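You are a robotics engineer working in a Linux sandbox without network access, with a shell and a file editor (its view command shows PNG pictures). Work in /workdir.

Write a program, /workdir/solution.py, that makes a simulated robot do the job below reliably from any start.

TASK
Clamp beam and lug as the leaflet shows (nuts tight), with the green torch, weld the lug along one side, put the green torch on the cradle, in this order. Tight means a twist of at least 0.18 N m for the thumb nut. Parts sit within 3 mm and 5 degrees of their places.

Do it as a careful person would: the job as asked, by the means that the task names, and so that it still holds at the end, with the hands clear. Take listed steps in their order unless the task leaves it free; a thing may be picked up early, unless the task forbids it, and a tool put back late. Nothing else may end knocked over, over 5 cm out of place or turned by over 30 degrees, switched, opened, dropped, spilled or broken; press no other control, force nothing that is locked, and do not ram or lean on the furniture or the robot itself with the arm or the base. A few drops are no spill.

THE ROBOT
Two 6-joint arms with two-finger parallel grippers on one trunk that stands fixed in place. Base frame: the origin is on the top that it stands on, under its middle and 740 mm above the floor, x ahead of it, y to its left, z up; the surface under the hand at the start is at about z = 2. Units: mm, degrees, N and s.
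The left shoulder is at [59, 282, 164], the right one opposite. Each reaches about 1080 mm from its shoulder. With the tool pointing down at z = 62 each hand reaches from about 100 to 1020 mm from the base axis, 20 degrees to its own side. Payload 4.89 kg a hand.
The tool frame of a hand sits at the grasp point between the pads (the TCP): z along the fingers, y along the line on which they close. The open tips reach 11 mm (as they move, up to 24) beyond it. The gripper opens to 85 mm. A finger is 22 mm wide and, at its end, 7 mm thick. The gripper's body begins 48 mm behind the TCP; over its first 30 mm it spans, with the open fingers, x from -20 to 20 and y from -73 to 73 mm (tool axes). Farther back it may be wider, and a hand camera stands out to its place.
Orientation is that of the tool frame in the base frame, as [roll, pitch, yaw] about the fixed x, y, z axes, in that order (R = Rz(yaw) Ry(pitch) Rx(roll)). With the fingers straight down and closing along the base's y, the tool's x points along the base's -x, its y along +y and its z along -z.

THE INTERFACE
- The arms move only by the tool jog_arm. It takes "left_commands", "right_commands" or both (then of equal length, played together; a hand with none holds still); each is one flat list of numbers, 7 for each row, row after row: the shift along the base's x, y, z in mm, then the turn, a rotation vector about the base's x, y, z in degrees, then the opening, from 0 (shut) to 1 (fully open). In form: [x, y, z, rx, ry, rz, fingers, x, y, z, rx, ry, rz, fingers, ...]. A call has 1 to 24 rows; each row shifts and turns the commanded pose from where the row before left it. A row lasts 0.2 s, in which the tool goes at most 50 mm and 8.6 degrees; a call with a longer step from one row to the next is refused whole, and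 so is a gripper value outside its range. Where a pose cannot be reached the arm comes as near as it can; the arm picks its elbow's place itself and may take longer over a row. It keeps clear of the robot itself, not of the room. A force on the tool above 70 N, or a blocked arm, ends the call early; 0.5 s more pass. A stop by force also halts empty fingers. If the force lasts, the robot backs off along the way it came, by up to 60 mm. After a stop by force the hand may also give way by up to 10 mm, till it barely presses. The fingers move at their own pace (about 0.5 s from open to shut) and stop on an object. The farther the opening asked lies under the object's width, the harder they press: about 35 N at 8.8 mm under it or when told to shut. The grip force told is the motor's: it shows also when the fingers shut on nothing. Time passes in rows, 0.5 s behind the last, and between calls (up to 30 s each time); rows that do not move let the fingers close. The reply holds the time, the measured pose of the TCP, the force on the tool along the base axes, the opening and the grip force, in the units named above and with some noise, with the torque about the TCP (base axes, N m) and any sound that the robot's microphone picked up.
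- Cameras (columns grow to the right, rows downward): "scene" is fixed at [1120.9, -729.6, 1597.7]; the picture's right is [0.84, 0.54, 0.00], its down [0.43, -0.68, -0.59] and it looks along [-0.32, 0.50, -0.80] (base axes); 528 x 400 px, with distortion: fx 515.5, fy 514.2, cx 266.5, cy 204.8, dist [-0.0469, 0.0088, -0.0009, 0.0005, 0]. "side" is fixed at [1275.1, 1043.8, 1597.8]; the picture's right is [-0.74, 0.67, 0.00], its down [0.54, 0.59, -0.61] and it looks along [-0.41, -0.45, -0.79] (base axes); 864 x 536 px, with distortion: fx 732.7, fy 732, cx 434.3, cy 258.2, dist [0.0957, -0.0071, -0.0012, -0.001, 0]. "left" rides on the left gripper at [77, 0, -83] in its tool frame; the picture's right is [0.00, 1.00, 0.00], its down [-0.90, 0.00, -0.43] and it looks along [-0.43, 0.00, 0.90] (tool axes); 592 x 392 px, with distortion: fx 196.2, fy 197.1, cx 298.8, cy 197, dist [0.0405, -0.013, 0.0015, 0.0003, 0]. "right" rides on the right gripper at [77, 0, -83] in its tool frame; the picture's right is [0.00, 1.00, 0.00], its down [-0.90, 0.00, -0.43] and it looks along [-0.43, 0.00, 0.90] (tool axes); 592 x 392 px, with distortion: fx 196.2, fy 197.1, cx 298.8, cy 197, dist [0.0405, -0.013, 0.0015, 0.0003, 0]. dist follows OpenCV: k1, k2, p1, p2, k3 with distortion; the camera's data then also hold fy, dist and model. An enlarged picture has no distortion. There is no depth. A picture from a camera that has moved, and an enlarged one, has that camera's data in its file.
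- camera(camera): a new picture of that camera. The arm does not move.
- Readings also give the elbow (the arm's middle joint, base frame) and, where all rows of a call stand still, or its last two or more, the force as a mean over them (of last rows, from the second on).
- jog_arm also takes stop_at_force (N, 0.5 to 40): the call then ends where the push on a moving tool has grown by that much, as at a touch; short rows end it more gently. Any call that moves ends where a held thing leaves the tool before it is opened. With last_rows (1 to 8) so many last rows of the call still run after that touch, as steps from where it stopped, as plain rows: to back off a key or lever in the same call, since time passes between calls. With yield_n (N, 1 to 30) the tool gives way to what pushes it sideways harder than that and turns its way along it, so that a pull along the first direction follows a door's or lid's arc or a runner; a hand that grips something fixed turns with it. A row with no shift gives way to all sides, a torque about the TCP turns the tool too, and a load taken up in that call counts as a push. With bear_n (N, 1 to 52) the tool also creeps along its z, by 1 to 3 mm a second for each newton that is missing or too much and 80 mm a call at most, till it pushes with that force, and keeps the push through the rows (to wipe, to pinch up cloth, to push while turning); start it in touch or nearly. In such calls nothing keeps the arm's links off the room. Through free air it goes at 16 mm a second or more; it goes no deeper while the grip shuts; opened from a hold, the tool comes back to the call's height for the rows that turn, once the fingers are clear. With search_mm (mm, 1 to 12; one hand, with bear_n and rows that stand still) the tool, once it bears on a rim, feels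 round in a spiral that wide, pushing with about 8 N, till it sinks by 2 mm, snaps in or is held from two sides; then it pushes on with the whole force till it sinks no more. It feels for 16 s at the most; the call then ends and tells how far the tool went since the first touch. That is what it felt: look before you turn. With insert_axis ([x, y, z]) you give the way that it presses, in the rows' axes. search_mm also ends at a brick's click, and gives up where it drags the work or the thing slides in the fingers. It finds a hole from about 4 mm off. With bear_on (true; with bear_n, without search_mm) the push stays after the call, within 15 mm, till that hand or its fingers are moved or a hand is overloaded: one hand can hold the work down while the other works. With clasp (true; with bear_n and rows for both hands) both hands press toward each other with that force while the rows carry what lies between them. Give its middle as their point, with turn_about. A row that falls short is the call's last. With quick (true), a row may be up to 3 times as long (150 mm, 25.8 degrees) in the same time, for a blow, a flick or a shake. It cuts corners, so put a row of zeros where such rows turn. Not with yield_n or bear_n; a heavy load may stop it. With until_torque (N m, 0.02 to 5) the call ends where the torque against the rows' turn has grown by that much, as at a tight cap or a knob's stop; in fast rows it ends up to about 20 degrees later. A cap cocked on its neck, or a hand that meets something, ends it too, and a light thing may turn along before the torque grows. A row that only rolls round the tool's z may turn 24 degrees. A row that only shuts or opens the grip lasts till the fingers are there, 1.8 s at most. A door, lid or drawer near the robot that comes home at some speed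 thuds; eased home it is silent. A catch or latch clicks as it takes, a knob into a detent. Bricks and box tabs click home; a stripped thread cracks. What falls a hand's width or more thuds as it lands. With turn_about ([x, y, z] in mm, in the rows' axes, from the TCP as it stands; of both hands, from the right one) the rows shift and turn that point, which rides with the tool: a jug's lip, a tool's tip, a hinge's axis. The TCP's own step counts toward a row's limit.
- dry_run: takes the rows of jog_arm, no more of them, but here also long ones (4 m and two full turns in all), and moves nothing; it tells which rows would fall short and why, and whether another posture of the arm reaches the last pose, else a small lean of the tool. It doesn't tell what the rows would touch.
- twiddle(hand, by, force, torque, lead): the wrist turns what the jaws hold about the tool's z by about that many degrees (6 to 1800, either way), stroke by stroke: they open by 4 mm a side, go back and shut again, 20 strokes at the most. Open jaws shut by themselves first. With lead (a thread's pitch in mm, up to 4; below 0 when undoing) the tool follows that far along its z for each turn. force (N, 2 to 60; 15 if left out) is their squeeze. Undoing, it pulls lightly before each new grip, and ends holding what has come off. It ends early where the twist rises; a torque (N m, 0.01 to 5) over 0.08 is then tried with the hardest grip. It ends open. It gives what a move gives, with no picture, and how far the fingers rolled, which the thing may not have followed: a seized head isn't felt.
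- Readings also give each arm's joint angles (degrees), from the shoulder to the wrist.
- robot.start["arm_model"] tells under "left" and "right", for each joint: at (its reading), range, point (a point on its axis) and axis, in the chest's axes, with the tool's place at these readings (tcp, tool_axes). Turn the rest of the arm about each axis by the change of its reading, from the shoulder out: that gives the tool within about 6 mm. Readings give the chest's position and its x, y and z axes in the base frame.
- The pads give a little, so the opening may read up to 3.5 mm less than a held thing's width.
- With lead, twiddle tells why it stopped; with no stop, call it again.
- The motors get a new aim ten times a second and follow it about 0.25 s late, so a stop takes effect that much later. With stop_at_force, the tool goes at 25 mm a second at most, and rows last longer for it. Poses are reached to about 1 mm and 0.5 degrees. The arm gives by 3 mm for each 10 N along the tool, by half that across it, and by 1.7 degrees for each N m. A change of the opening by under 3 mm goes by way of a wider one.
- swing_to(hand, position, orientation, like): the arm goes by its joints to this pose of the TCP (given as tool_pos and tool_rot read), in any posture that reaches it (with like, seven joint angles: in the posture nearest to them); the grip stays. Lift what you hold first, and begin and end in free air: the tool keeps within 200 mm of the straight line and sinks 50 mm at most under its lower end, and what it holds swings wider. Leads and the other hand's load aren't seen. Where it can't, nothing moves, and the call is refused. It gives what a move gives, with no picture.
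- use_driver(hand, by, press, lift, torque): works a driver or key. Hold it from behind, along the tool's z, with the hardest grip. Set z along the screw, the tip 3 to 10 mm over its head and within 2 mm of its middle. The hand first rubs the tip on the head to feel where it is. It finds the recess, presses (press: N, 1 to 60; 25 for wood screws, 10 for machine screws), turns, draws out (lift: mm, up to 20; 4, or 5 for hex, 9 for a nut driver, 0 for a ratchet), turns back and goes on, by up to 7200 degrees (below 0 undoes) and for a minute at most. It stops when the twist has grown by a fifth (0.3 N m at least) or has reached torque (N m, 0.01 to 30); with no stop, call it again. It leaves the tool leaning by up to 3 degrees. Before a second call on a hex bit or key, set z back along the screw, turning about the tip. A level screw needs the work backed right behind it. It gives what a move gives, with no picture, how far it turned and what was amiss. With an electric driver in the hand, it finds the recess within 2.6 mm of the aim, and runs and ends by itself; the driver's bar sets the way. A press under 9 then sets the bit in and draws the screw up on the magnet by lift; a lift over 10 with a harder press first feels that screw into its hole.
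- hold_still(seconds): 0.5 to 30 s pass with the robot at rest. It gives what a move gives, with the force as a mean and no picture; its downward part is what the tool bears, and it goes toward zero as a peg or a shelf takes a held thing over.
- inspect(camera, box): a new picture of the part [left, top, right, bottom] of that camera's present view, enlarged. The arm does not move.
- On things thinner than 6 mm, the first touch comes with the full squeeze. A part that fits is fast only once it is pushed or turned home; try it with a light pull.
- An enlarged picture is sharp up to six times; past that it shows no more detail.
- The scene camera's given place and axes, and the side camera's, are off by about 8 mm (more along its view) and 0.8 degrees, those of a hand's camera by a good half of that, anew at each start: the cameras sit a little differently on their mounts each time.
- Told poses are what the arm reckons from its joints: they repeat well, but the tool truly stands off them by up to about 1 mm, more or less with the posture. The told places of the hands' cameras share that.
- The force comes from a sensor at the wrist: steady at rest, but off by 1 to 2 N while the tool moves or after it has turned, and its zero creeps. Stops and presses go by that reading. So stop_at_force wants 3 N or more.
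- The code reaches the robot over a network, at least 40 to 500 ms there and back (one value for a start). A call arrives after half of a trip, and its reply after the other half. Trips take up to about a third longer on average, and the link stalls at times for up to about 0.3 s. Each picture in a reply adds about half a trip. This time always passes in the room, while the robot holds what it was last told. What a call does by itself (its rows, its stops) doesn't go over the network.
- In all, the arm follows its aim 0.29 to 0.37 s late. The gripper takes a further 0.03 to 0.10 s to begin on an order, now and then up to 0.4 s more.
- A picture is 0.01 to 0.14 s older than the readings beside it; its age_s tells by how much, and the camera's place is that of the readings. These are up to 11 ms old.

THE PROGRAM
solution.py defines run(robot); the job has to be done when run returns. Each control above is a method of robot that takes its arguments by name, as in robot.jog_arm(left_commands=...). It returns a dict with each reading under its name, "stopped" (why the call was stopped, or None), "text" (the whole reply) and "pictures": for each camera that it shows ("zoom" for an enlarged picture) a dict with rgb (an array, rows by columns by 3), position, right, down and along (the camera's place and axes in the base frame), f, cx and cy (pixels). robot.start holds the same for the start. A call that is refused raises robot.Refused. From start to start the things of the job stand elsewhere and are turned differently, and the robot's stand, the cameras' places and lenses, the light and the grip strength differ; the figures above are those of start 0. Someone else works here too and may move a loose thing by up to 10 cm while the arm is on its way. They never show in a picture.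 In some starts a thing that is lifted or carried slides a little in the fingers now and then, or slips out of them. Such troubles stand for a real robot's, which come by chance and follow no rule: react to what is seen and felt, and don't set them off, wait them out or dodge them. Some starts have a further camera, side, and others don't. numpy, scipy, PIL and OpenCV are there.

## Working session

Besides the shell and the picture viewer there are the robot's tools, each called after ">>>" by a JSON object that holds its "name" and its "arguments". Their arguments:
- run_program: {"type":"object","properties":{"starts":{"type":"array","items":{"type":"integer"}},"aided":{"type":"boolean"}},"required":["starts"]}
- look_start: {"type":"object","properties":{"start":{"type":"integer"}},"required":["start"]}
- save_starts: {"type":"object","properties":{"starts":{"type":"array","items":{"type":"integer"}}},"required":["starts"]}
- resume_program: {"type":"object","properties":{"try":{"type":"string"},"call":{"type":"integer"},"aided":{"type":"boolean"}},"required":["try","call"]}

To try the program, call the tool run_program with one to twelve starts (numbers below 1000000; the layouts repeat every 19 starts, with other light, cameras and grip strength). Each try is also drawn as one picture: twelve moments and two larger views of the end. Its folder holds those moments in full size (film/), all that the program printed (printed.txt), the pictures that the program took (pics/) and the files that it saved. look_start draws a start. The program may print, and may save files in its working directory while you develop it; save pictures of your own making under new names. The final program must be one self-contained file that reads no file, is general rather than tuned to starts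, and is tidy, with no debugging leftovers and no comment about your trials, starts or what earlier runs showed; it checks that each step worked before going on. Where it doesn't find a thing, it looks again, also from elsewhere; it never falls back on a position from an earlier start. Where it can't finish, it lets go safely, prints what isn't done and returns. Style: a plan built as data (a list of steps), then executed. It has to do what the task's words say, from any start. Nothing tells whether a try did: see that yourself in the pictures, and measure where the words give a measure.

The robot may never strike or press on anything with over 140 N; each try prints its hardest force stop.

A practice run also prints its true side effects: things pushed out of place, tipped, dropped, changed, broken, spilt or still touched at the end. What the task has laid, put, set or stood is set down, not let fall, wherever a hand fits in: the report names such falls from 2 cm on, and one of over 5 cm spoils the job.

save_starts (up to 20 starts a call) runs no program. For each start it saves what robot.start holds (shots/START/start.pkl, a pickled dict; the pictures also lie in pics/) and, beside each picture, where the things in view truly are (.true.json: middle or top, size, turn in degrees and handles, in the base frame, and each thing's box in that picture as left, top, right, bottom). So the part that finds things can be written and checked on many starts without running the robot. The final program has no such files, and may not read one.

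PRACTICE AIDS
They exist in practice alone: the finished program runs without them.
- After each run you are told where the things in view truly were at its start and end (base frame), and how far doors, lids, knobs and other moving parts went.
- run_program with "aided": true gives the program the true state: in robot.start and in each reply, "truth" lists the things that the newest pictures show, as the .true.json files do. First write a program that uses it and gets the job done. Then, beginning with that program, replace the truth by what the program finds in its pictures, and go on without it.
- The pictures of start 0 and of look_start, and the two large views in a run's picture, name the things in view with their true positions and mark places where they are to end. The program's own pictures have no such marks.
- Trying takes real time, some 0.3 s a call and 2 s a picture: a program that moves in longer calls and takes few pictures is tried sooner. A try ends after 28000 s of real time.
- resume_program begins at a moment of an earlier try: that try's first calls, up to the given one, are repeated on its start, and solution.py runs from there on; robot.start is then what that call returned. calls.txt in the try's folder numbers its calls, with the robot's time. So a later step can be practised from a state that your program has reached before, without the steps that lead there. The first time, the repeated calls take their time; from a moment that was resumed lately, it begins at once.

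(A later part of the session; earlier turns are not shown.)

```bash
cd /workdir && ls && wc -l src/* && cat src/e_arm.py && ls runs/038_start169
```

```text
dev
pics
runs
shots
solution.py
src
start0
   220 src/a_geometry.py
    72 src/b_models.py
   209 src/c_vision.py
   245 src/d_search.py
   133 src/e_arm.py
   257 src/f_rig.py
   145 src/g_survey.py
   428 src/h_grasps.py
   246 src/i_handling.py
   144 src/j_weld.py
    54 src/k_plan.py
  2153 total


# ---------------------------------------------------------------- the arms

FULL_OPENING, SHOVING_OPENING, EMPTY_OPENING = 85, 6, 1.5
UPPER_ARM, FOREARM, WRIST, HAND = 425, 392, 100, 242
SHOULDER_ASIDE, ELBOW_ASIDE, WRIST_ASIDE = 138, 7, 134
REST_JOINTS = np.array([2, -34, 101, 77, 90, 2.0])
POINTING_DOWN = np.diag([-1.0, 1, -1])


def tip_reach(opening):
    """How far the finger tips stand out beyond the TCP."""
    return np.sqrt(57.15 ** 2 - (opening / 2 - 4.9) ** 2) - 32


def hand_balls(opening):
    """Balls (x, y, z, radius) in the tool frame that make up the hand; the last three are its camera."""
    pad, tip = opening / 2, tip_reach(opening)
    finger = [(x, pad + 3.7, tip - back, 3.7) for x in (-7.3, 0, 7.3) for back in (3.7, 11, 19, 27, 34)]
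    finger += [(x, pad + y, tip - 1, 1) for x in (-10, 10) for y in (1, 6)]
    for x in (-5, 5):
        finger += [(x, pad + 7.5, tip - 17, 5), (x, pad + 10, tip - 27, 8), (x, pad + 14, tip - 39, 11),
                   (x, pad + 21, tip - 50, 11), (x, pad / 2 + 40, tip / 2 - 61, 11), (2 * x, 6, -58, 10),
                   (x, 50 + pad / 5, -66 - pad / 2, 12), (2 * x, pad / 2 + 11, tip / 2 - 61, 10)]
    finger = np.array(finger)
    plug = [(-32, 0, -102, 22), (-44, 0, -168, 7), *itertools.product([-48], (-12, 12), (-89, -116), [6])]
    body = [(0, 12, -100, 38), (0, -12, -100, 38), (0, 0, -135, 42), (0, 0, -175, 42),
            (55, 0, -120, 22), (83, 9, -96, 28), (83, -9, -96, 28)]
    return np.vstack([finger, finger * [1, -1, 1, 1], plug, body])


def placed(balls, frames):
    moved = np.tile(balls, (len(frames), 1, 1))
    moved[..., :3] = balls[:, :3] @ frames[:, :3, :3].transpose(0, 2, 1) + frames[:, None, :3, 3]
    return moved


def chain(start, end, radius, count):
    shares = np.linspace(0, 1, count)[:, None]
    centres = start[:, None] + shares * (end - start)[:, None]
    return np.concatenate([centres, np.full((*centres.shape[:2], 1), radius)], axis=2)


def ball_gaps(a, b):
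    """The narrowest gap between two sets of balls, for each posture."""
    between = np.linalg.norm(a[..., :, None, :3] - b[..., None, :, :3], axis=-1)
    return (between - a[..., :, None, 3] - b[..., None, :, 3]).min((-2, -1))


class Arm:
    """One arm's geometry and newest readings. The left arm is worked out as a mirrored right arm."""

    SHOULDER_BALLS, LINK_BALLS = 5, 36

    def __init__(self, side, start):
        model = start["arm_model"][side]
        self.side = side
        self.base = np.add(start["chest position"], model["point"][0])
        self.mirror = np.array([1, 1 if side == "right" else -1, 1])
        limits = np.delete(model["range"], 2, axis=0)
        self.low = np.maximum(limits[:, 0] + 4, [-55, -50, 17, 15, 28, -180])
        self.high = np.minimum(limits[:, 1] - 4, [75, 80, 148, 190, 152, 180])
        self.held = self.grip = self.held_width = self.held_from = None
        self.way_out = []
        self.read(start)
        self.aim = self.pose
        self.asked_opening = min(self.opening, FULL_OPENING)

    def read(self, reply):
        def reading(name):
            return np.array(reply[f"{self.side}_{name}"], float)

        self.pose = pose(reading("tool_pos"), Rotation.from_euler("xyz", reading("tool_rot"), degrees=True).as_matrix())
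        self.force, self.torque = reading("contact_force"), reading("wrist_torque")
        self.opening, self.squeeze = float(reading("opening")), float(reading("grasp_force"))
        self.joints = self.joints_for(self.pose)[0]

    def joints_for(self, frames):
        """Joint angles, elbow up, for tool poses; NaN where out of reach."""
        frames = np.reshape(frames, (-1, 4, 4))
        tool_x, tool_z = frames[:, :3, 0] * self.mirror, frames[:, :3, 2] * self.mirror
        wrist = (frames[:, :3, 3] - self.base) * self.mirror - HAND * tool_z
        with np.errstate(invalid="ignore"):
            swing = np.arctan2(wrist[:, 1], wrist[:, 0]) - np.arcsin(WRIST_ASIDE / np.hypot(*wrist[:, :2].T))
            ahead = np.outer(np.cos(swing), X) + np.outer(np.sin(swing), Y)
            lean = np.arccos(np.clip(np.sum(tool_z * np.cross(Z, ahead), axis=1), -1, 1))
            pitch = np.arctan2(-np.sum(tool_z * ahead, axis=1), -tool_z[:, 2])
            out, up = np.sum(wrist * ahead, axis=1) - WRIST * np.cos(pitch), wrist[:, 2] + WRIST * np.sin(pitch)
            elbow = np.arccos((out ** 2 + up ** 2 - UPPER_ARM ** 2 - FOREARM ** 2) / (2 * UPPER_ARM * FOREARM))
        lift = np.arctan2(out, up) - np.arctan2(FOREARM * np.sin(elbow), UPPER_ARM + FOREARM * np.cos(elbow))
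        back = np.outer(np.sin(pitch), Z) - np.cos(pitch)[:, None] * ahead
        roll = np.arctan2(np.sum(tool_x * np.cross(tool_z, back), axis=1), np.sum(tool_x * back, axis=1))
        return np.degrees(np.column_stack([swing, lift, elbow, lift + elbow - pitch, lean, roll]))

    def allows(self, joints):
        return np.all((joints >= self.low) & (joints <= self.high), axis=-1)

    def posture(self, joints):
        """Tool poses and the balls of the links, from the shoulder out, for rows of joint angles."""
        swing, lift, elbow, bend, lean, roll = np.radians(np.reshape(joints, (-1, 6))).T[..., None]
        ahead = np.cos(swing) * X + np.sin(swing) * Y
        aside = np.cross(Z, ahead)
        upper = UPPER_ARM * (np.sin(lift) * ahead + np.cos(lift) * Z)
        fore = upper + FOREARM * (np.sin(lift + elbow) * ahead + np.cos(lift + elbow) * Z)
        pitch = lift + elbow - bend
        back = np.sin(pitch) * Z - np.cos(pitch) * ahead
        wrist = fore + WRIST_ASIDE * aside - WRIST * back
        tool_z = np.cos(lean) * aside - np.sin(lean) * (np.sin(pitch) * ahead + np.cos(pitch) * Z)
        tool_x = np.cos(roll) * back + np.sin(roll) * np.cross(tool_z, back)
        balls = np.concatenate([chain(100 * aside, 160 * aside, 61, 2),
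                                chain(SHOULDER_ASIDE * aside, upper + SHOULDER_ASIDE * aside, 52, 12),
                                chain(0.93 * upper + 180 * aside, upper, 68, 1),
                                chain(upper + 20 * aside, upper + 140 * aside, 60, 3),
                                chain(upper + ELBOW_ASIDE * aside, fore + ELBOW_ASIDE * aside, 42, 10),
                                chain(fore - 15 * aside, fore + 90 * aside, 45, 3),
                                chain(wrist + 115 * back, wrist + 40 * back, 45, 3),
                                chain(wrist - 18 * tool_z, wrist + 25 * tool_z, 45, 2)], axis=1)
        balls[..., :3] = balls[..., :3] * self.mirror + self.base
        frames = np.tile(np.eye(4), (len(balls), 1, 1))
        frames[:, :3, 3] = (wrist + HAND * tool_z) * self.mirror + self.base
        frames[:, :3, 0], frames[:, :3, 2] = tool_x * self.mirror, tool_z * self.mirror
        frames[:, :3, 1] = np.cross(frames[:, :3, 2], frames[:, :3, 0])
        return frames, balls

    def balls(self, joints=None, opening=None, held=None):
        """The links, the hand and a held thing (posed in the tool frame) as balls, for each row of joint angles."""
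        frames, links = self.posture(self.joints if joints is None else joints)
        hand = hand_balls(self.opening if opening is None else opening)
        if held is not None:
            points = np.vstack([held.solid.points[::max(1, len(held.solid.points) // 150)], held.solid.filling])
            hand = np.vstack([hand, np.pad(apply(held.pose, points), ((0, 0), (0, 1)))])
        return np.concatenate([links, placed(hand, frames)], axis=1)
b001.pkl
calls.txt
film
film.png
first.pkl
log.txt
m002.pkl
pics
printed.txt
solution.py
state7.pkl
state8.pkl
```

```bash
cd /workdir && cat src/h_grasps.py
```

```text
# ---------------------------------------------------------------- choosing arm, grasp and place

APPROACH = pose(-70 * Z)
ALL_ROUND = range(-180, 180, 15)
SHOVE_LENGTHS = (14, 24, 50, 90, 140)
STOP_COST, FAILURE_COST, MOST_LEAN, STOP_ROOM, TIPPING_ANGLE = 4, 3, 93, 10, 42


@dataclass
class Grasp:
    """The tool's pose in the thing's frame. Only a precise grasp is good for fitting the thing into its seat."""
    pose: np.ndarray
    width: float
    cost: float
    precise: bool


@dataclass(eq=False)
class Place:
    """Where a thing lies or may be put. lead_in is how far it goes down into what holds it there.

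    A thing that is set down on an edge tips over into another place.
    """
    pose: np.ndarray
    lead_in: float = 0
    is_seat: bool = False
    tips_into: "Place" = None


@dataclass
class Kind:
    """How a part is handled.

    Its seat, and the stops where it is put down for a change of grip, are given in the plate's frame.
    turns are those that leave it the same. From having one of tips_from down, it may be tipped onto its side.
    """
    grasps: list
    seat: Place
    stops: list
    turns: tuple = (np.eye(4),)
    tips_from: tuple = ()


def grasps_at(point, closing, width, depth, leans, cost=0.0, precise=False, pointing=-Z):
    """Grasps with the tips so deep past a point, leaning about the closing line, with the camera on either side."""
    grasps = []
    for lean, side in itertools.product(leans, (closing, -closing)):
        along = spin(lean * closing) @ pointing
        axes = np.column_stack([np.cross(side, along), side, along])
        grasps.append(Grasp(pose(point + (depth - tip_reach(width)) * along, axes), width, cost, precise))
    return grasps


def either_way(*leans):
    return sorted({sign * lean for lean in leans for sign in (1, -1)})


def stops_at(spots, solid, downs, yaws=range(0, 360, 45)):
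    return [Place(pose(spot) @ turn_by(yaw) @ rest)
            for rest in [resting(solid, down) for down in downs] for spot in spots for yaw in yaws]


BEAM_TOP = PLATE_TOP + POST_TOP
ON_PLATE = [(x, 0, PLATE_TOP) for x in (-100, 0, 100)]
BESIDE_PLATE = [(x, y, 0) for x in (-170, -85, 0, 85, 170) for y in (-170, 170)]
STRAP_BACK = (-4.6, 0, 8.9)
OUTER_HOLES = [(x, y, PLATE_TOP) for x in (-150, 0, 150) for y in (-75, 75)]
KINDS = {
    "shoe": Kind(
        grasps_at((-18, 0, 66), Y, 30, 16, either_way(0, 15, 30), 0, True)
        + grasps_at((-13, 0, 62), Y, 30, 14, (35, 45, 55), 0.1, True)
        + grasps_at((-18, 0, 62), Y, 30, 14, (-45, -60), 0.1, True)
        + grasps_at((-18.4, 0, 68), X, 34.8, 16, either_way(0, 20), 0.3, True)
        + grasps_at((-18.4, 0, 66), X, 34.8, 8, either_way(35, 45, 55), 0.5, True)
        + grasps_at((-13, 0, 56), Y, 30, 12, (70, 90, 105), 0.2)
        + grasps_at((-16, 0, 74), Y, 30, 10, ALL_ROUND, 0.6)
        + grasps_at((-18.4, 0, 55), X, 34.8, 7, ALL_ROUND, 0.6)
        + grasps_at((-18.4, 0, 74), X, 34.8, 1, ALL_ROUND, 1.2)
        + grasps_at((12, 0, 16), Y, 68, 10, ALL_ROUND, 0.5)
        + grasps_at((14, 0, 5), Z, 10, 8, either_way(0, 18), 0.6, pointing=-X)
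        + [grasp for side in (1, -1) for grasp in
           grasps_at((19, 29 * side, 15), Z, 30, 4, side * np.arange(20, 130, 15), 1, pointing=-X)
           + grasps_at((-24, 27 * side, 5), Z, 10, 6, side * np.arange(60, 170, 15), 1, pointing=-X)],
        Place(pose([-100, 0, PLATE_TOP]), PIN_LENGTH),
        stops_at(ON_PLATE + BESIDE_PLATE, SHOE, (-X, (9, 0, 4), (-1.3, 9.6, 2.3), (-1.3, -9.6, 2.3)))),
    "beam": Kind(
        grasps_at((0, 0, 77), Y, 46, 25, (0, 15, 30), 0, True)
        + grasps_at((0, 0, 77), Y, 46, 16, (40, 50), 0.5, True)
        + grasps_at((25, 0, 77), Y, 46, 20, either_way(0, 20, 40), 2)
        + grasps_at((0, 0, 40), Z, 80, 5, (0, 15, 30), 0.5, pointing=-Y)
        + grasps_at((0, 0, 40), Z, 80, -5, (40, 50), 0.5, pointing=-Y)
        + grasps_at((0, 13, 77.5), Z, 5, 8, (0,), 3, pointing=-Y)
        + grasps_at((0, 13, 77.5), Z, 5, 4, (30,), 3, pointing=-Y),
        Place(pose((PLATE_TOP + SHOE_FLOOR) * Z), 80),
        stops_at(BESIDE_PLATE + ON_PLATE[1:2], BEAM, (-Z, Y, X), range(0, 180, 30)),
        tuple(pose(40 * Z, spin(180 * axis)) @ pose(-40 * Z) for axis in (0 * X, X, Y, Z))),
    "strap": Kind(
        grasps_at((0, 0, 3), Y, 41, 9, (0,), 0, True)
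        + grasps_at((0, 0, 3), Y, 41, 7, either_way(10), 0.1, True)
        + grasps_at((0, 0, 3), Y, 41, 5, either_way(25), 0.8, True)
        + grasps_at((72, 0, 38), Y, 22, 14, either_way(0, 20, 40), 0.5)
        + grasps_at((74, 0, 41), Y, 22, 4, ALL_ROUND, 0.9)
        + grasps_at((0, 0, -1), Y, 41, 5, ALL_ROUND, 1.2)
        + grasps_at((38, 0, 4), Y, 31, 6, ALL_ROUND, 0.9)
        + [grasp for side in (1, -1) for grasp in
           grasps_at((79.5, -7 * side, 41), X, 37, 7, side * np.arange(30, 160, 15), 1)
           + grasps_at((67, -4 * side, 21), X, 12, 7, (90 * side,), 1)
           + grasps_at((38, 6 * side, 4), Z, 8, 10, side * np.arange(-130, -40, 20), 0.5, pointing=X)
           + grasps_at((-6, 15 * side, -1), Z, 18, 8, side * np.arange(-130, -20, 20), 1.5, pointing=X)],
        Place(pose([STUD_X - 100, 0, BEAM_TOP]), STUD_TOP - POST_TOP),
        stops_at(BESIDE_PLATE, STRAP, ((1.7, 0, -10), (0.8, 10, 0.6), (0.8, -10, 0.6), STRAP_BACK)),
        tips_from=(STRAP_BACK,)),
    "nut": Kind(
        grasps_at((0, 0, 10.5), Y, 29, 6, (0,), 0, True)[:1]
        + grasps_at((0, 0, 20), Y, 29, 14, (15, 25, 35), 0.5)
        + grasps_at((0, 0, 18.5), Y, 29, 11.3, (45,), 0.5)
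        + grasps_at((0, 0, 13), Y, 29, 5, (25, 35), 2.5)
        + grasps_at((0, 0, 14), Y, 29, 6.5, (45,), 2)
        + grasps_at((0, 0, 10.5), Y, 29, 5, (70, 90, 110, 180), 0.5)
        + grasps_at((0, 0, 2.5), Y, 29, 7, (135,), 0.5)
        + grasps_at((0, 0, -3), Y, 29, 14, (155,), 0.5)
        + grasps_at((0, 0, 17), Y, 29, 5, (65, 85), 2)
        + grasps_at((0, 0, 4), Y, 29, 5, (95, 115), 2)
        + [grasp for y in (0, -8, 8) for grasp in grasps_at((0, y, 8.5), Z, NUT_HEIGHT, 2, (0,), 2, pointing=X)],
        Place(pose([STUD_X - 100, 0, PLATE_TOP + STUD_TOP])),
        stops_at(BESIDE_PLATE, NUT, (-Z, Z), (0,)) + stops_at(OUTER_HOLES, NUT, (X,)),
        tuple(turn_by(yaw) for yaw in range(0, 360, 10))),
    "lug": Kind(
        grasps_at((0, 0, 68), Y, 6, 16, either_way(0, 15, 30, 42), 0, True)
        + grasps_at((0, 0, 26), X, 64, -8.6, (45,), 1)
        + grasps_at((0, 0, 34), X, 64, -4.4, (60,), 1)
        + grasps_at((0, 0, 38), X, 64, 1.7, (90,), 1)
        + grasps_at((0, 0, 42), X, 64, -4.4, (120,), 1)
        + grasps_at((20, 0, 50), Y, 6, 6, ALL_ROUND, 1)
        + grasps_at((18, 0, 14), Y, 6, 6, ALL_ROUND, 1)
        + [grasp for x, z, lean in ((0, 74, 0), (17, 67, 45), (24, 50, 90), (24, 30, 90), (23, 9, 135), (0, 8, 180))
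           for grasp in grasps_at((x, 0, z), Y, 6, 1, lean + np.array([-40, -20, 0, 20, 40]), 4)],
        Place(pose(BEAM_TOP * Z), FORK_TOP),
        stops_at(BESIDE_PLATE, LUG, (Y,)),
        (np.eye(4), turn_by(180)), (X, -X)),
    "torch": Kind(
        grasps_at((-88, 0, 0), Y, 30.2, 14, (-26,), 0, True)[1:]
        + grasps_at((-75, 0, 0), Y, 30.2, 10, either_way(0, 20, 40), 0.5, True)
        + grasps_at((-75, 0, 0), Z, 32.2, 6, ALL_ROUND, 1, True, Y),
        Place(TORCH_IN_CRADLE, 20),
        []),
}


@dataclass
class Stance:
    """A hand at a thing, where the thing is or where it is to go."""
    cost: float
    place: Place = None
    opening: float = 0
    lift: np.ndarray = None


@dataclass
class Transfer:
    arm: Arm
    thing: Thing
    grasp: Grasp
    take: Stance
    leave: Stance
    cost: float


def crowding(room, least, ample):
    """A cost that grows from nothing where there is ample room to no end where there is too little."""
    return np.inf if room < least else 3 * (max(ample - room, 0) / (ample - least)) ** 2


def lean_cost(tools):
    lean = np.degrees(np.arccos(np.clip(-tools[..., 2, 2], -1, 1)))
    return np.where(lean > MOST_LEAN, np.inf, (lean / 45) ** 2 + np.maximum(lean - 60, 0) / 6)


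def failure_cost(rig, arm, tool):
    """A pose is shunned where something went wrong before, most of all with the same arm, turned the same way."""
    gaps = [(*gap(tool, failed), arm is other) for other, failed in rig.failures]
    return sum(FAILURE_COST * (1 if same and angle < 20 else 0.6) for distance, angle, same in gaps if distance < 18)


def hiding_cost(rig, tool):
    """A small thing in the fingers is made out best with a fixed camera opposite the hand's own."""
    eyes = np.array([view.told[:3, 3] for camera, view in rig.finders.items() if camera not in rig.arms])
    return 0.4 * (1 + np.min(unit((eyes - tool[:3, 3]) * [1, 1, 0]) @ tool[:3, 0]))


def shoulder_push(rig, arm, joints):
    """How far the shoulder would shove a sign in these postures."""
    return -room_around(arm.posture(joints)[1][:, :Arm.SHOULDER_BALLS], rig.things, 0).min()


def way_cost(rig, arm, thing, frames, opening, held=None):
    """What it costs to take the hand, open so far or with the thing in it, through these poses."""
    joints = arm.joints_for(frames)
    if not arm.allows(joints).all() or np.ptp(joints[:, 5]) > 90:
        return np.inf
    links, hand, load = rig.room(arm, joints, opening, held, rig.all_but(thing), REST_JOINTS)
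    return (crowding(links.min(), 2, 22) + crowding(hand.min(), 1, 7) + crowding(load[1:].min(), -3, 2)
            + 0.3 * (joints[0, 5] / 170) ** 2 + shoulder_push(rig, arm, joints) / 30)


def fits_round(solid, grasp, opening):
    """Whether the hand, open so far, gets into a grasp without touching the thing itself."""
    balls = hand_balls(opening)
    return all(np.all(solid.distance(apply(grasp.pose, balls[:, :3] - back * Z)) > balls[:, 3] + 1.5)
               for back in (0, 10, 22, 36))


def best_stance(rig, arm, thing, place, grasp):
    held = thing.at(inverse(grasp.pose))
    openings = [opening for opening in np.minimum(grasp.width + np.array([18, 10]), FULL_OPENING)
                if fits_round(thing.solid, grasp, opening)]
    best = Stance(np.inf)
    for turn in KINDS[thing.name].turns:
        tool = place.pose @ turn @ grasp.pose
        if lean_cost(tool) >= best.cost or not openings:
            continue
        way_in = [tool, blend(tool, tool @ APPROACH, 0.3), tool @ APPROACH]
        going_in = [way_cost(rig, arm, thing, way_in, opening) + 0.3 * k for k, opening in enumerate(openings)]
        if min(going_in) >= best.cost:
            continue
        lifts = [(place.lead_in + 40) * Z]
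        if place.pose is thing.pose:
            lifts.append(10 * Z - 50 * unit(tool[:3, 2] * [1, 1, 0.2]))
        going_out = [way_cost(rig, arm, thing, [shifted(tool, share * lift) for share in (0, 0.3, 0.6, 1)],
                              grasp.width, held) + 3 * k for k, lift in enumerate(lifts)]
        cost = lean_cost(tool) + max(min(going_in), min(going_out)) + failure_cost(rig, arm, tool)
        if thing.name == "nut" and place.is_seat:
            cost += hiding_cost(rig, tool)
        if cost < best.cost:
            best = Stance(cost, replace(place, pose=place.pose @ turn), openings[np.argmin(going_in)],
                          lifts[np.argmin(going_out)])
    return best


def least_costs(arm, kind, places):
    """What a stance costs at the least, for each place and grasp."""
    frames = np.array([place.pose for place in places])[:, None] @ np.array(kind.turns)
    costs = []
    for grasp in kind.grasps:
        tools, balls = frames @ grasp.pose, hand_balls(grasp.width)
        above_bench = (tools[..., 2, :3] @ balls[:, :3].T - balls[:, 3]).min(2) + tools[..., 2, 3] > 1
        in_reach = arm.allows(arm.joints_for(tools)).reshape(above_bench.shape)
        costs.append(np.where(above_bench & in_reach, lean_cost(tools), np.inf).min(1))
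    return np.transpose(costs)


def free_seats(rig, name):
    seat = KINDS[name].seat
    if name == "torch":
        return [Place(rig.homes[name], seat.lead_in, True)]
    frames = [rig.one("plate").pose @ turn_by(yaw) @ seat.pose for yaw in (0, 180)]
    return [Place(frame, seat.lead_in, True) for frame in frames
            if not any(thing.name == name and gap(thing.pose, frame)[0] < 30 for thing in rig.fitted)]


def on_edge(solid, stop, down):
    """The place, half way from having this side down, from which a solid tips over into a stop."""
    turn = stop.pose[:3, :3]
    frame = pose(stop.pose[:3, 3], spin(TIPPING_ANGLE * unit(np.cross(turn @ down, -Z))) @ turn)
    return Place(shifted(frame, -apply(frame, solid.corners)[:, 2].min() * Z), tips_into=stop)


def free_stops(rig, thing):
    plate = rig.one("plate")
    points = np.pad(thing.solid.points[::4], ((0, 0), (0, 1)), constant_values=1)
    stops = []
    for stop in KINDS[thing.name].stops:
        balls = points @ (plate.pose @ stop.pose).T - [0, 0, 0, 1]
        if room_around(balls, rig.all_but(thing, plate), floor=-np.inf).min() > STOP_ROOM \
                and room_around(balls + [0, 0, 2 * STOP_ROOM, 0], [plate]).min() > STOP_ROOM:
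            stops.append(Place(plate.pose @ stop.pose))
    on_its_side = [stop for stop in stops if abs(stop.pose[2, 1]) > 0.9]
    stops += [on_edge(thing.solid, stop, down) for stop in on_its_side for down in KINDS[thing.name].tips_from]
    if thing.name == "lug":
        stops += [Place(rig.one("holder").pose @ frame, 18)
                  for frame in (LUG_IN_HOLDER, LUG_SIDEWAYS_IN_HOLDER, turn_by(180) @ LUG_SIDEWAYS_IN_HOLDER)]
    return stops


def first_transfer(rig, thing, known):
    """The first leg of the cheapest route to a seat, by way of up to three stops.

    Stances are worked out in full only as they come up on the route that looks best.
    Those at the stops and seats are kept in known.
    """
    kind = KINDS[thing.name]
    seats = free_seats(rig, thing.name)
    at_seat = any(np.linalg.norm(thing.at(seat.pose).middle - thing.middle) < 60 for seat in seats)
    places = [Place(thing.pose, kind.seat.lead_in if at_seat else 15), *seats, *free_stops(rig, thing)]
    is_seat = np.array([place.is_seat for place in places])
    ends = [places.index(place.tips_into or place) for place in places]
    holds = list(itertools.product(rig.arms.values(), kind.grasps))
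    costs = np.hstack([least_costs(arm, kind, places) for arm in rig.arms.values()])
    costs += [grasp.cost / 2 + 0.3 for _, grasp in holds]
    costs[np.ix_(is_seat, [not grasp.precise for _, grasp in holds])] = np.inf
    stances = dict(known)
    while True:
        for (at, hold), stance in stances.items():
            costs[at, hold] = stance.cost + holds[hold][1].cost / 2
        onward = np.where(is_seat, 0, np.inf)
        for _ in range(4):
            arrivals = costs[1:] + onward[ends[1:], None]
            legs = costs + arrivals.min(0)
            onward = np.where(is_seat, 0, STOP_COST + legs.min(1))
        if onward[0] == np.inf:
            return None
        route, at = [], 0
        while not is_seat[at]:
            hold = legs[at].argmin()
            route += [(at, hold), (1 + arrivals[:, hold].argmin(), hold)]
            at = ends[route[-1][0]]
        rough = [key for key in route if key not in stances]
        if not rough:
            arm, grasp = holds[route[0][1]]
            return Transfer(arm, thing, grasp, stances[route[0]], stances[route[1]], onward[0] - STOP_COST)
        at, hold = rough[0]
        arm, grasp = holds[hold]
        stances[at, hold] = best_stance(rig, arm, thing, places[at], grasp)
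        if at:
            known[at, hold] = stances[at, hold]


def choose_transfer(rig, things):
    options = [first_transfer(rig, thing, {}) for thing in things]
    return min(filter(None, options), key=lambda option: option.cost, default=None)


@dataclass
class Touch:
    """Nearly shut fingers at a thing, having come towards it from the side or from above."""
    arm: Arm
    pose: np.ndarray
    towards: np.ndarray
    cost: float

    def shoving_way(self, shift):
        frames = [shifted(self.pose, by) for by in (-7 * self.towards, 0 * shift, shift, shift - 4 * self.towards)]
        return [frames[0] @ APPROACH, *frames, frames[-1] @ APPROACH]


def touches_at(rig, thing, aim, towards, cost):
    """The touches in which the finger tips, on their way to an aim, meet a thing and nothing else."""
    tools = np.array([station(aim, side + roll, lean * spin(side * Z) @ Y) for lean in (5, 20, 35, 48, 60)
                      for side in range(0, 360, 15) for roll in range(0, 360, 90)])
    tools = tools @ pose((4 - tip_reach(SHOVING_OPENING)) * Z)
    hand = hand_balls(SHOVING_OPENING)
    balls = placed(hand, tools)
    shifts = np.tile(np.append(-(thing.solid.radius + 40) * towards, 0), (len(tools), 1, 1))
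    shifts[:, 0, 2] += aim[2] - np.min(balls[..., 2] - balls[..., 3], axis=1)
    for _ in range(12):
        ahead = room_around(balls[:, hand[:, 3] < 6] + shifts, [thing], 30, -np.inf).min(1)
        shifts[:, 0, :3] += np.outer(ahead, towards)
    tools[:, :3, 3] += shifts[:, 0, :3]
    tools = tools[(ahead < 0.5) & (room_around(balls + shifts, rig.all_but(thing), 2).min(1) > 1)]
    return [Touch(arm, tool, towards, cost)
            for arm in rig.arms.values() for tool in tools[arm.allows(arm.joints_for(tools))]]


def touches_behind(rig, thing, way):
    heights = apply(thing.pose, thing.solid.corners)[:, 2]
    low_down = np.append(thing.middle[:2], heights.min() + np.clip(0.4 * np.ptp(heights), 3, 7))
    return [touch for aside in (0, -8, 8)
            for touch in touches_at(rig, thing, low_down + aside * np.cross(Z, way), way, abs(aside) / 8)]


def touches_on_top(rig, thing):
    """The taller the thing, and the farther off its middle, the less surely does it go along with such a touch."""
    height = np.ptp(apply(thing.pose, thing.solid.corners)[:, 2])
    touches = [touch for offset in (0 * X, *circle(0 * Z, 0.4 * thing.solid.radius, Z, 6))
               for touch in touches_at(rig, thing, thing.middle + offset, -Z, height / 10 + 2 * offset.any())]
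    return [touch for _, touch in best_touches(rig, thing, touches, 0 * X, 80)]


def shove_cost(rig, thing, touch, shift):
    arm, frames = touch.arm, touch.shoving_way(shift)
    if way_cost(rig, arm, thing, frames[1:4:2], SHOVING_OPENING) == np.inf:
        return np.inf
    return (way_cost(rig, arm, None, in_steps(frames[:2], 24), SHOVING_OPENING)
            + way_cost(rig, arm, thing, in_steps(frames[2:]), SHOVING_OPENING)
            + touch.cost + lean_cost(touch.pose) + failure_cost(rig, arm, touch.pose) + np.linalg.norm(shift) / 100)


def best_touches(rig, thing, touches, shift, count):
    """So many of the touches, each with its cost, as are best for sliding a thing by a shift."""
    costs = [shove_cost(rig, thing, touch, shift) for touch in touches]
    return [(costs[k], touches[k]) for k in np.argsort(costs)[:count] if costs[k] < np.inf]


def can_slide(rig, thing, shift):
    """Whether a thing would meet nothing on its way, and still have something to lie on at the end."""
    outline = np.pad(apply(thing.pose, thing.solid.points) + 3 * Z, ((0, 0), (0, 1)))
    room = room_around(outline + np.linspace(0, 1, 7)[:, None, None] * np.append(shift, 0), rig.all_but(thing)).min(1)
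    on_bench = thing.middle[0] + shift[0] <= max(thing.middle[0], BENCH_RIM)
    return on_bench and room.min() > min(room[0], 1) - 1 and room[-1] < max(room[0], 3) + 2


def awkwardness(rig, thing):
    """A cost for a part that cannot be taken yet. It grows where the part is hemmed in, or far from the plate."""
    plate = rig.one("plate")
    distance = plate.solid.distance(apply(inverse(plate.pose), thing.middle[None]))[0]
    above = np.append(thing.middle, 0) + np.outer((20, 70), np.append(Z, 0))
    return 70 + max(distance - 50, 0) / 2 - room_around(above, rig.all_but(thing), 80, -np.inf).mean() / 4


def choose_shove(rig, thing):
    """The touch and the shift that leave a hemmed-in part where it is easiest to take."""
    options, known, lying, on_top = [], {}, thing.pose, touches_on_top(rig, thing)
    for way in spin(np.outer(np.arange(0, 360, 22.5), Z)) @ rig.one("plate").pose[:3, 0]:
        shifts = list(itertools.takewhile(lambda shift: can_slide(rig, thing, shift), np.outer(SHOVE_LENGTHS, way)))
        touches = on_top + touches_behind(rig, thing, way) if shifts else []
        for shift in shifts:
            ranked = best_touches(rig, thing, touches, shift, 30)
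            touches = [touch for _, touch in ranked]
            for cost, touch in ranked[:1]:
                thing.pose = shifted(lying, shift)
                transfer = first_transfer(rig, thing, known)
                options.append((cost + (transfer.cost if transfer else awkwardness(rig, thing)), touch, shift))
                thing.pose = lying
    if not options:
        raise DeadEnd(f"no hand can get at the {thing.name} as it lies")
    return min(options, key=lambda option: option[0])[1:]
```

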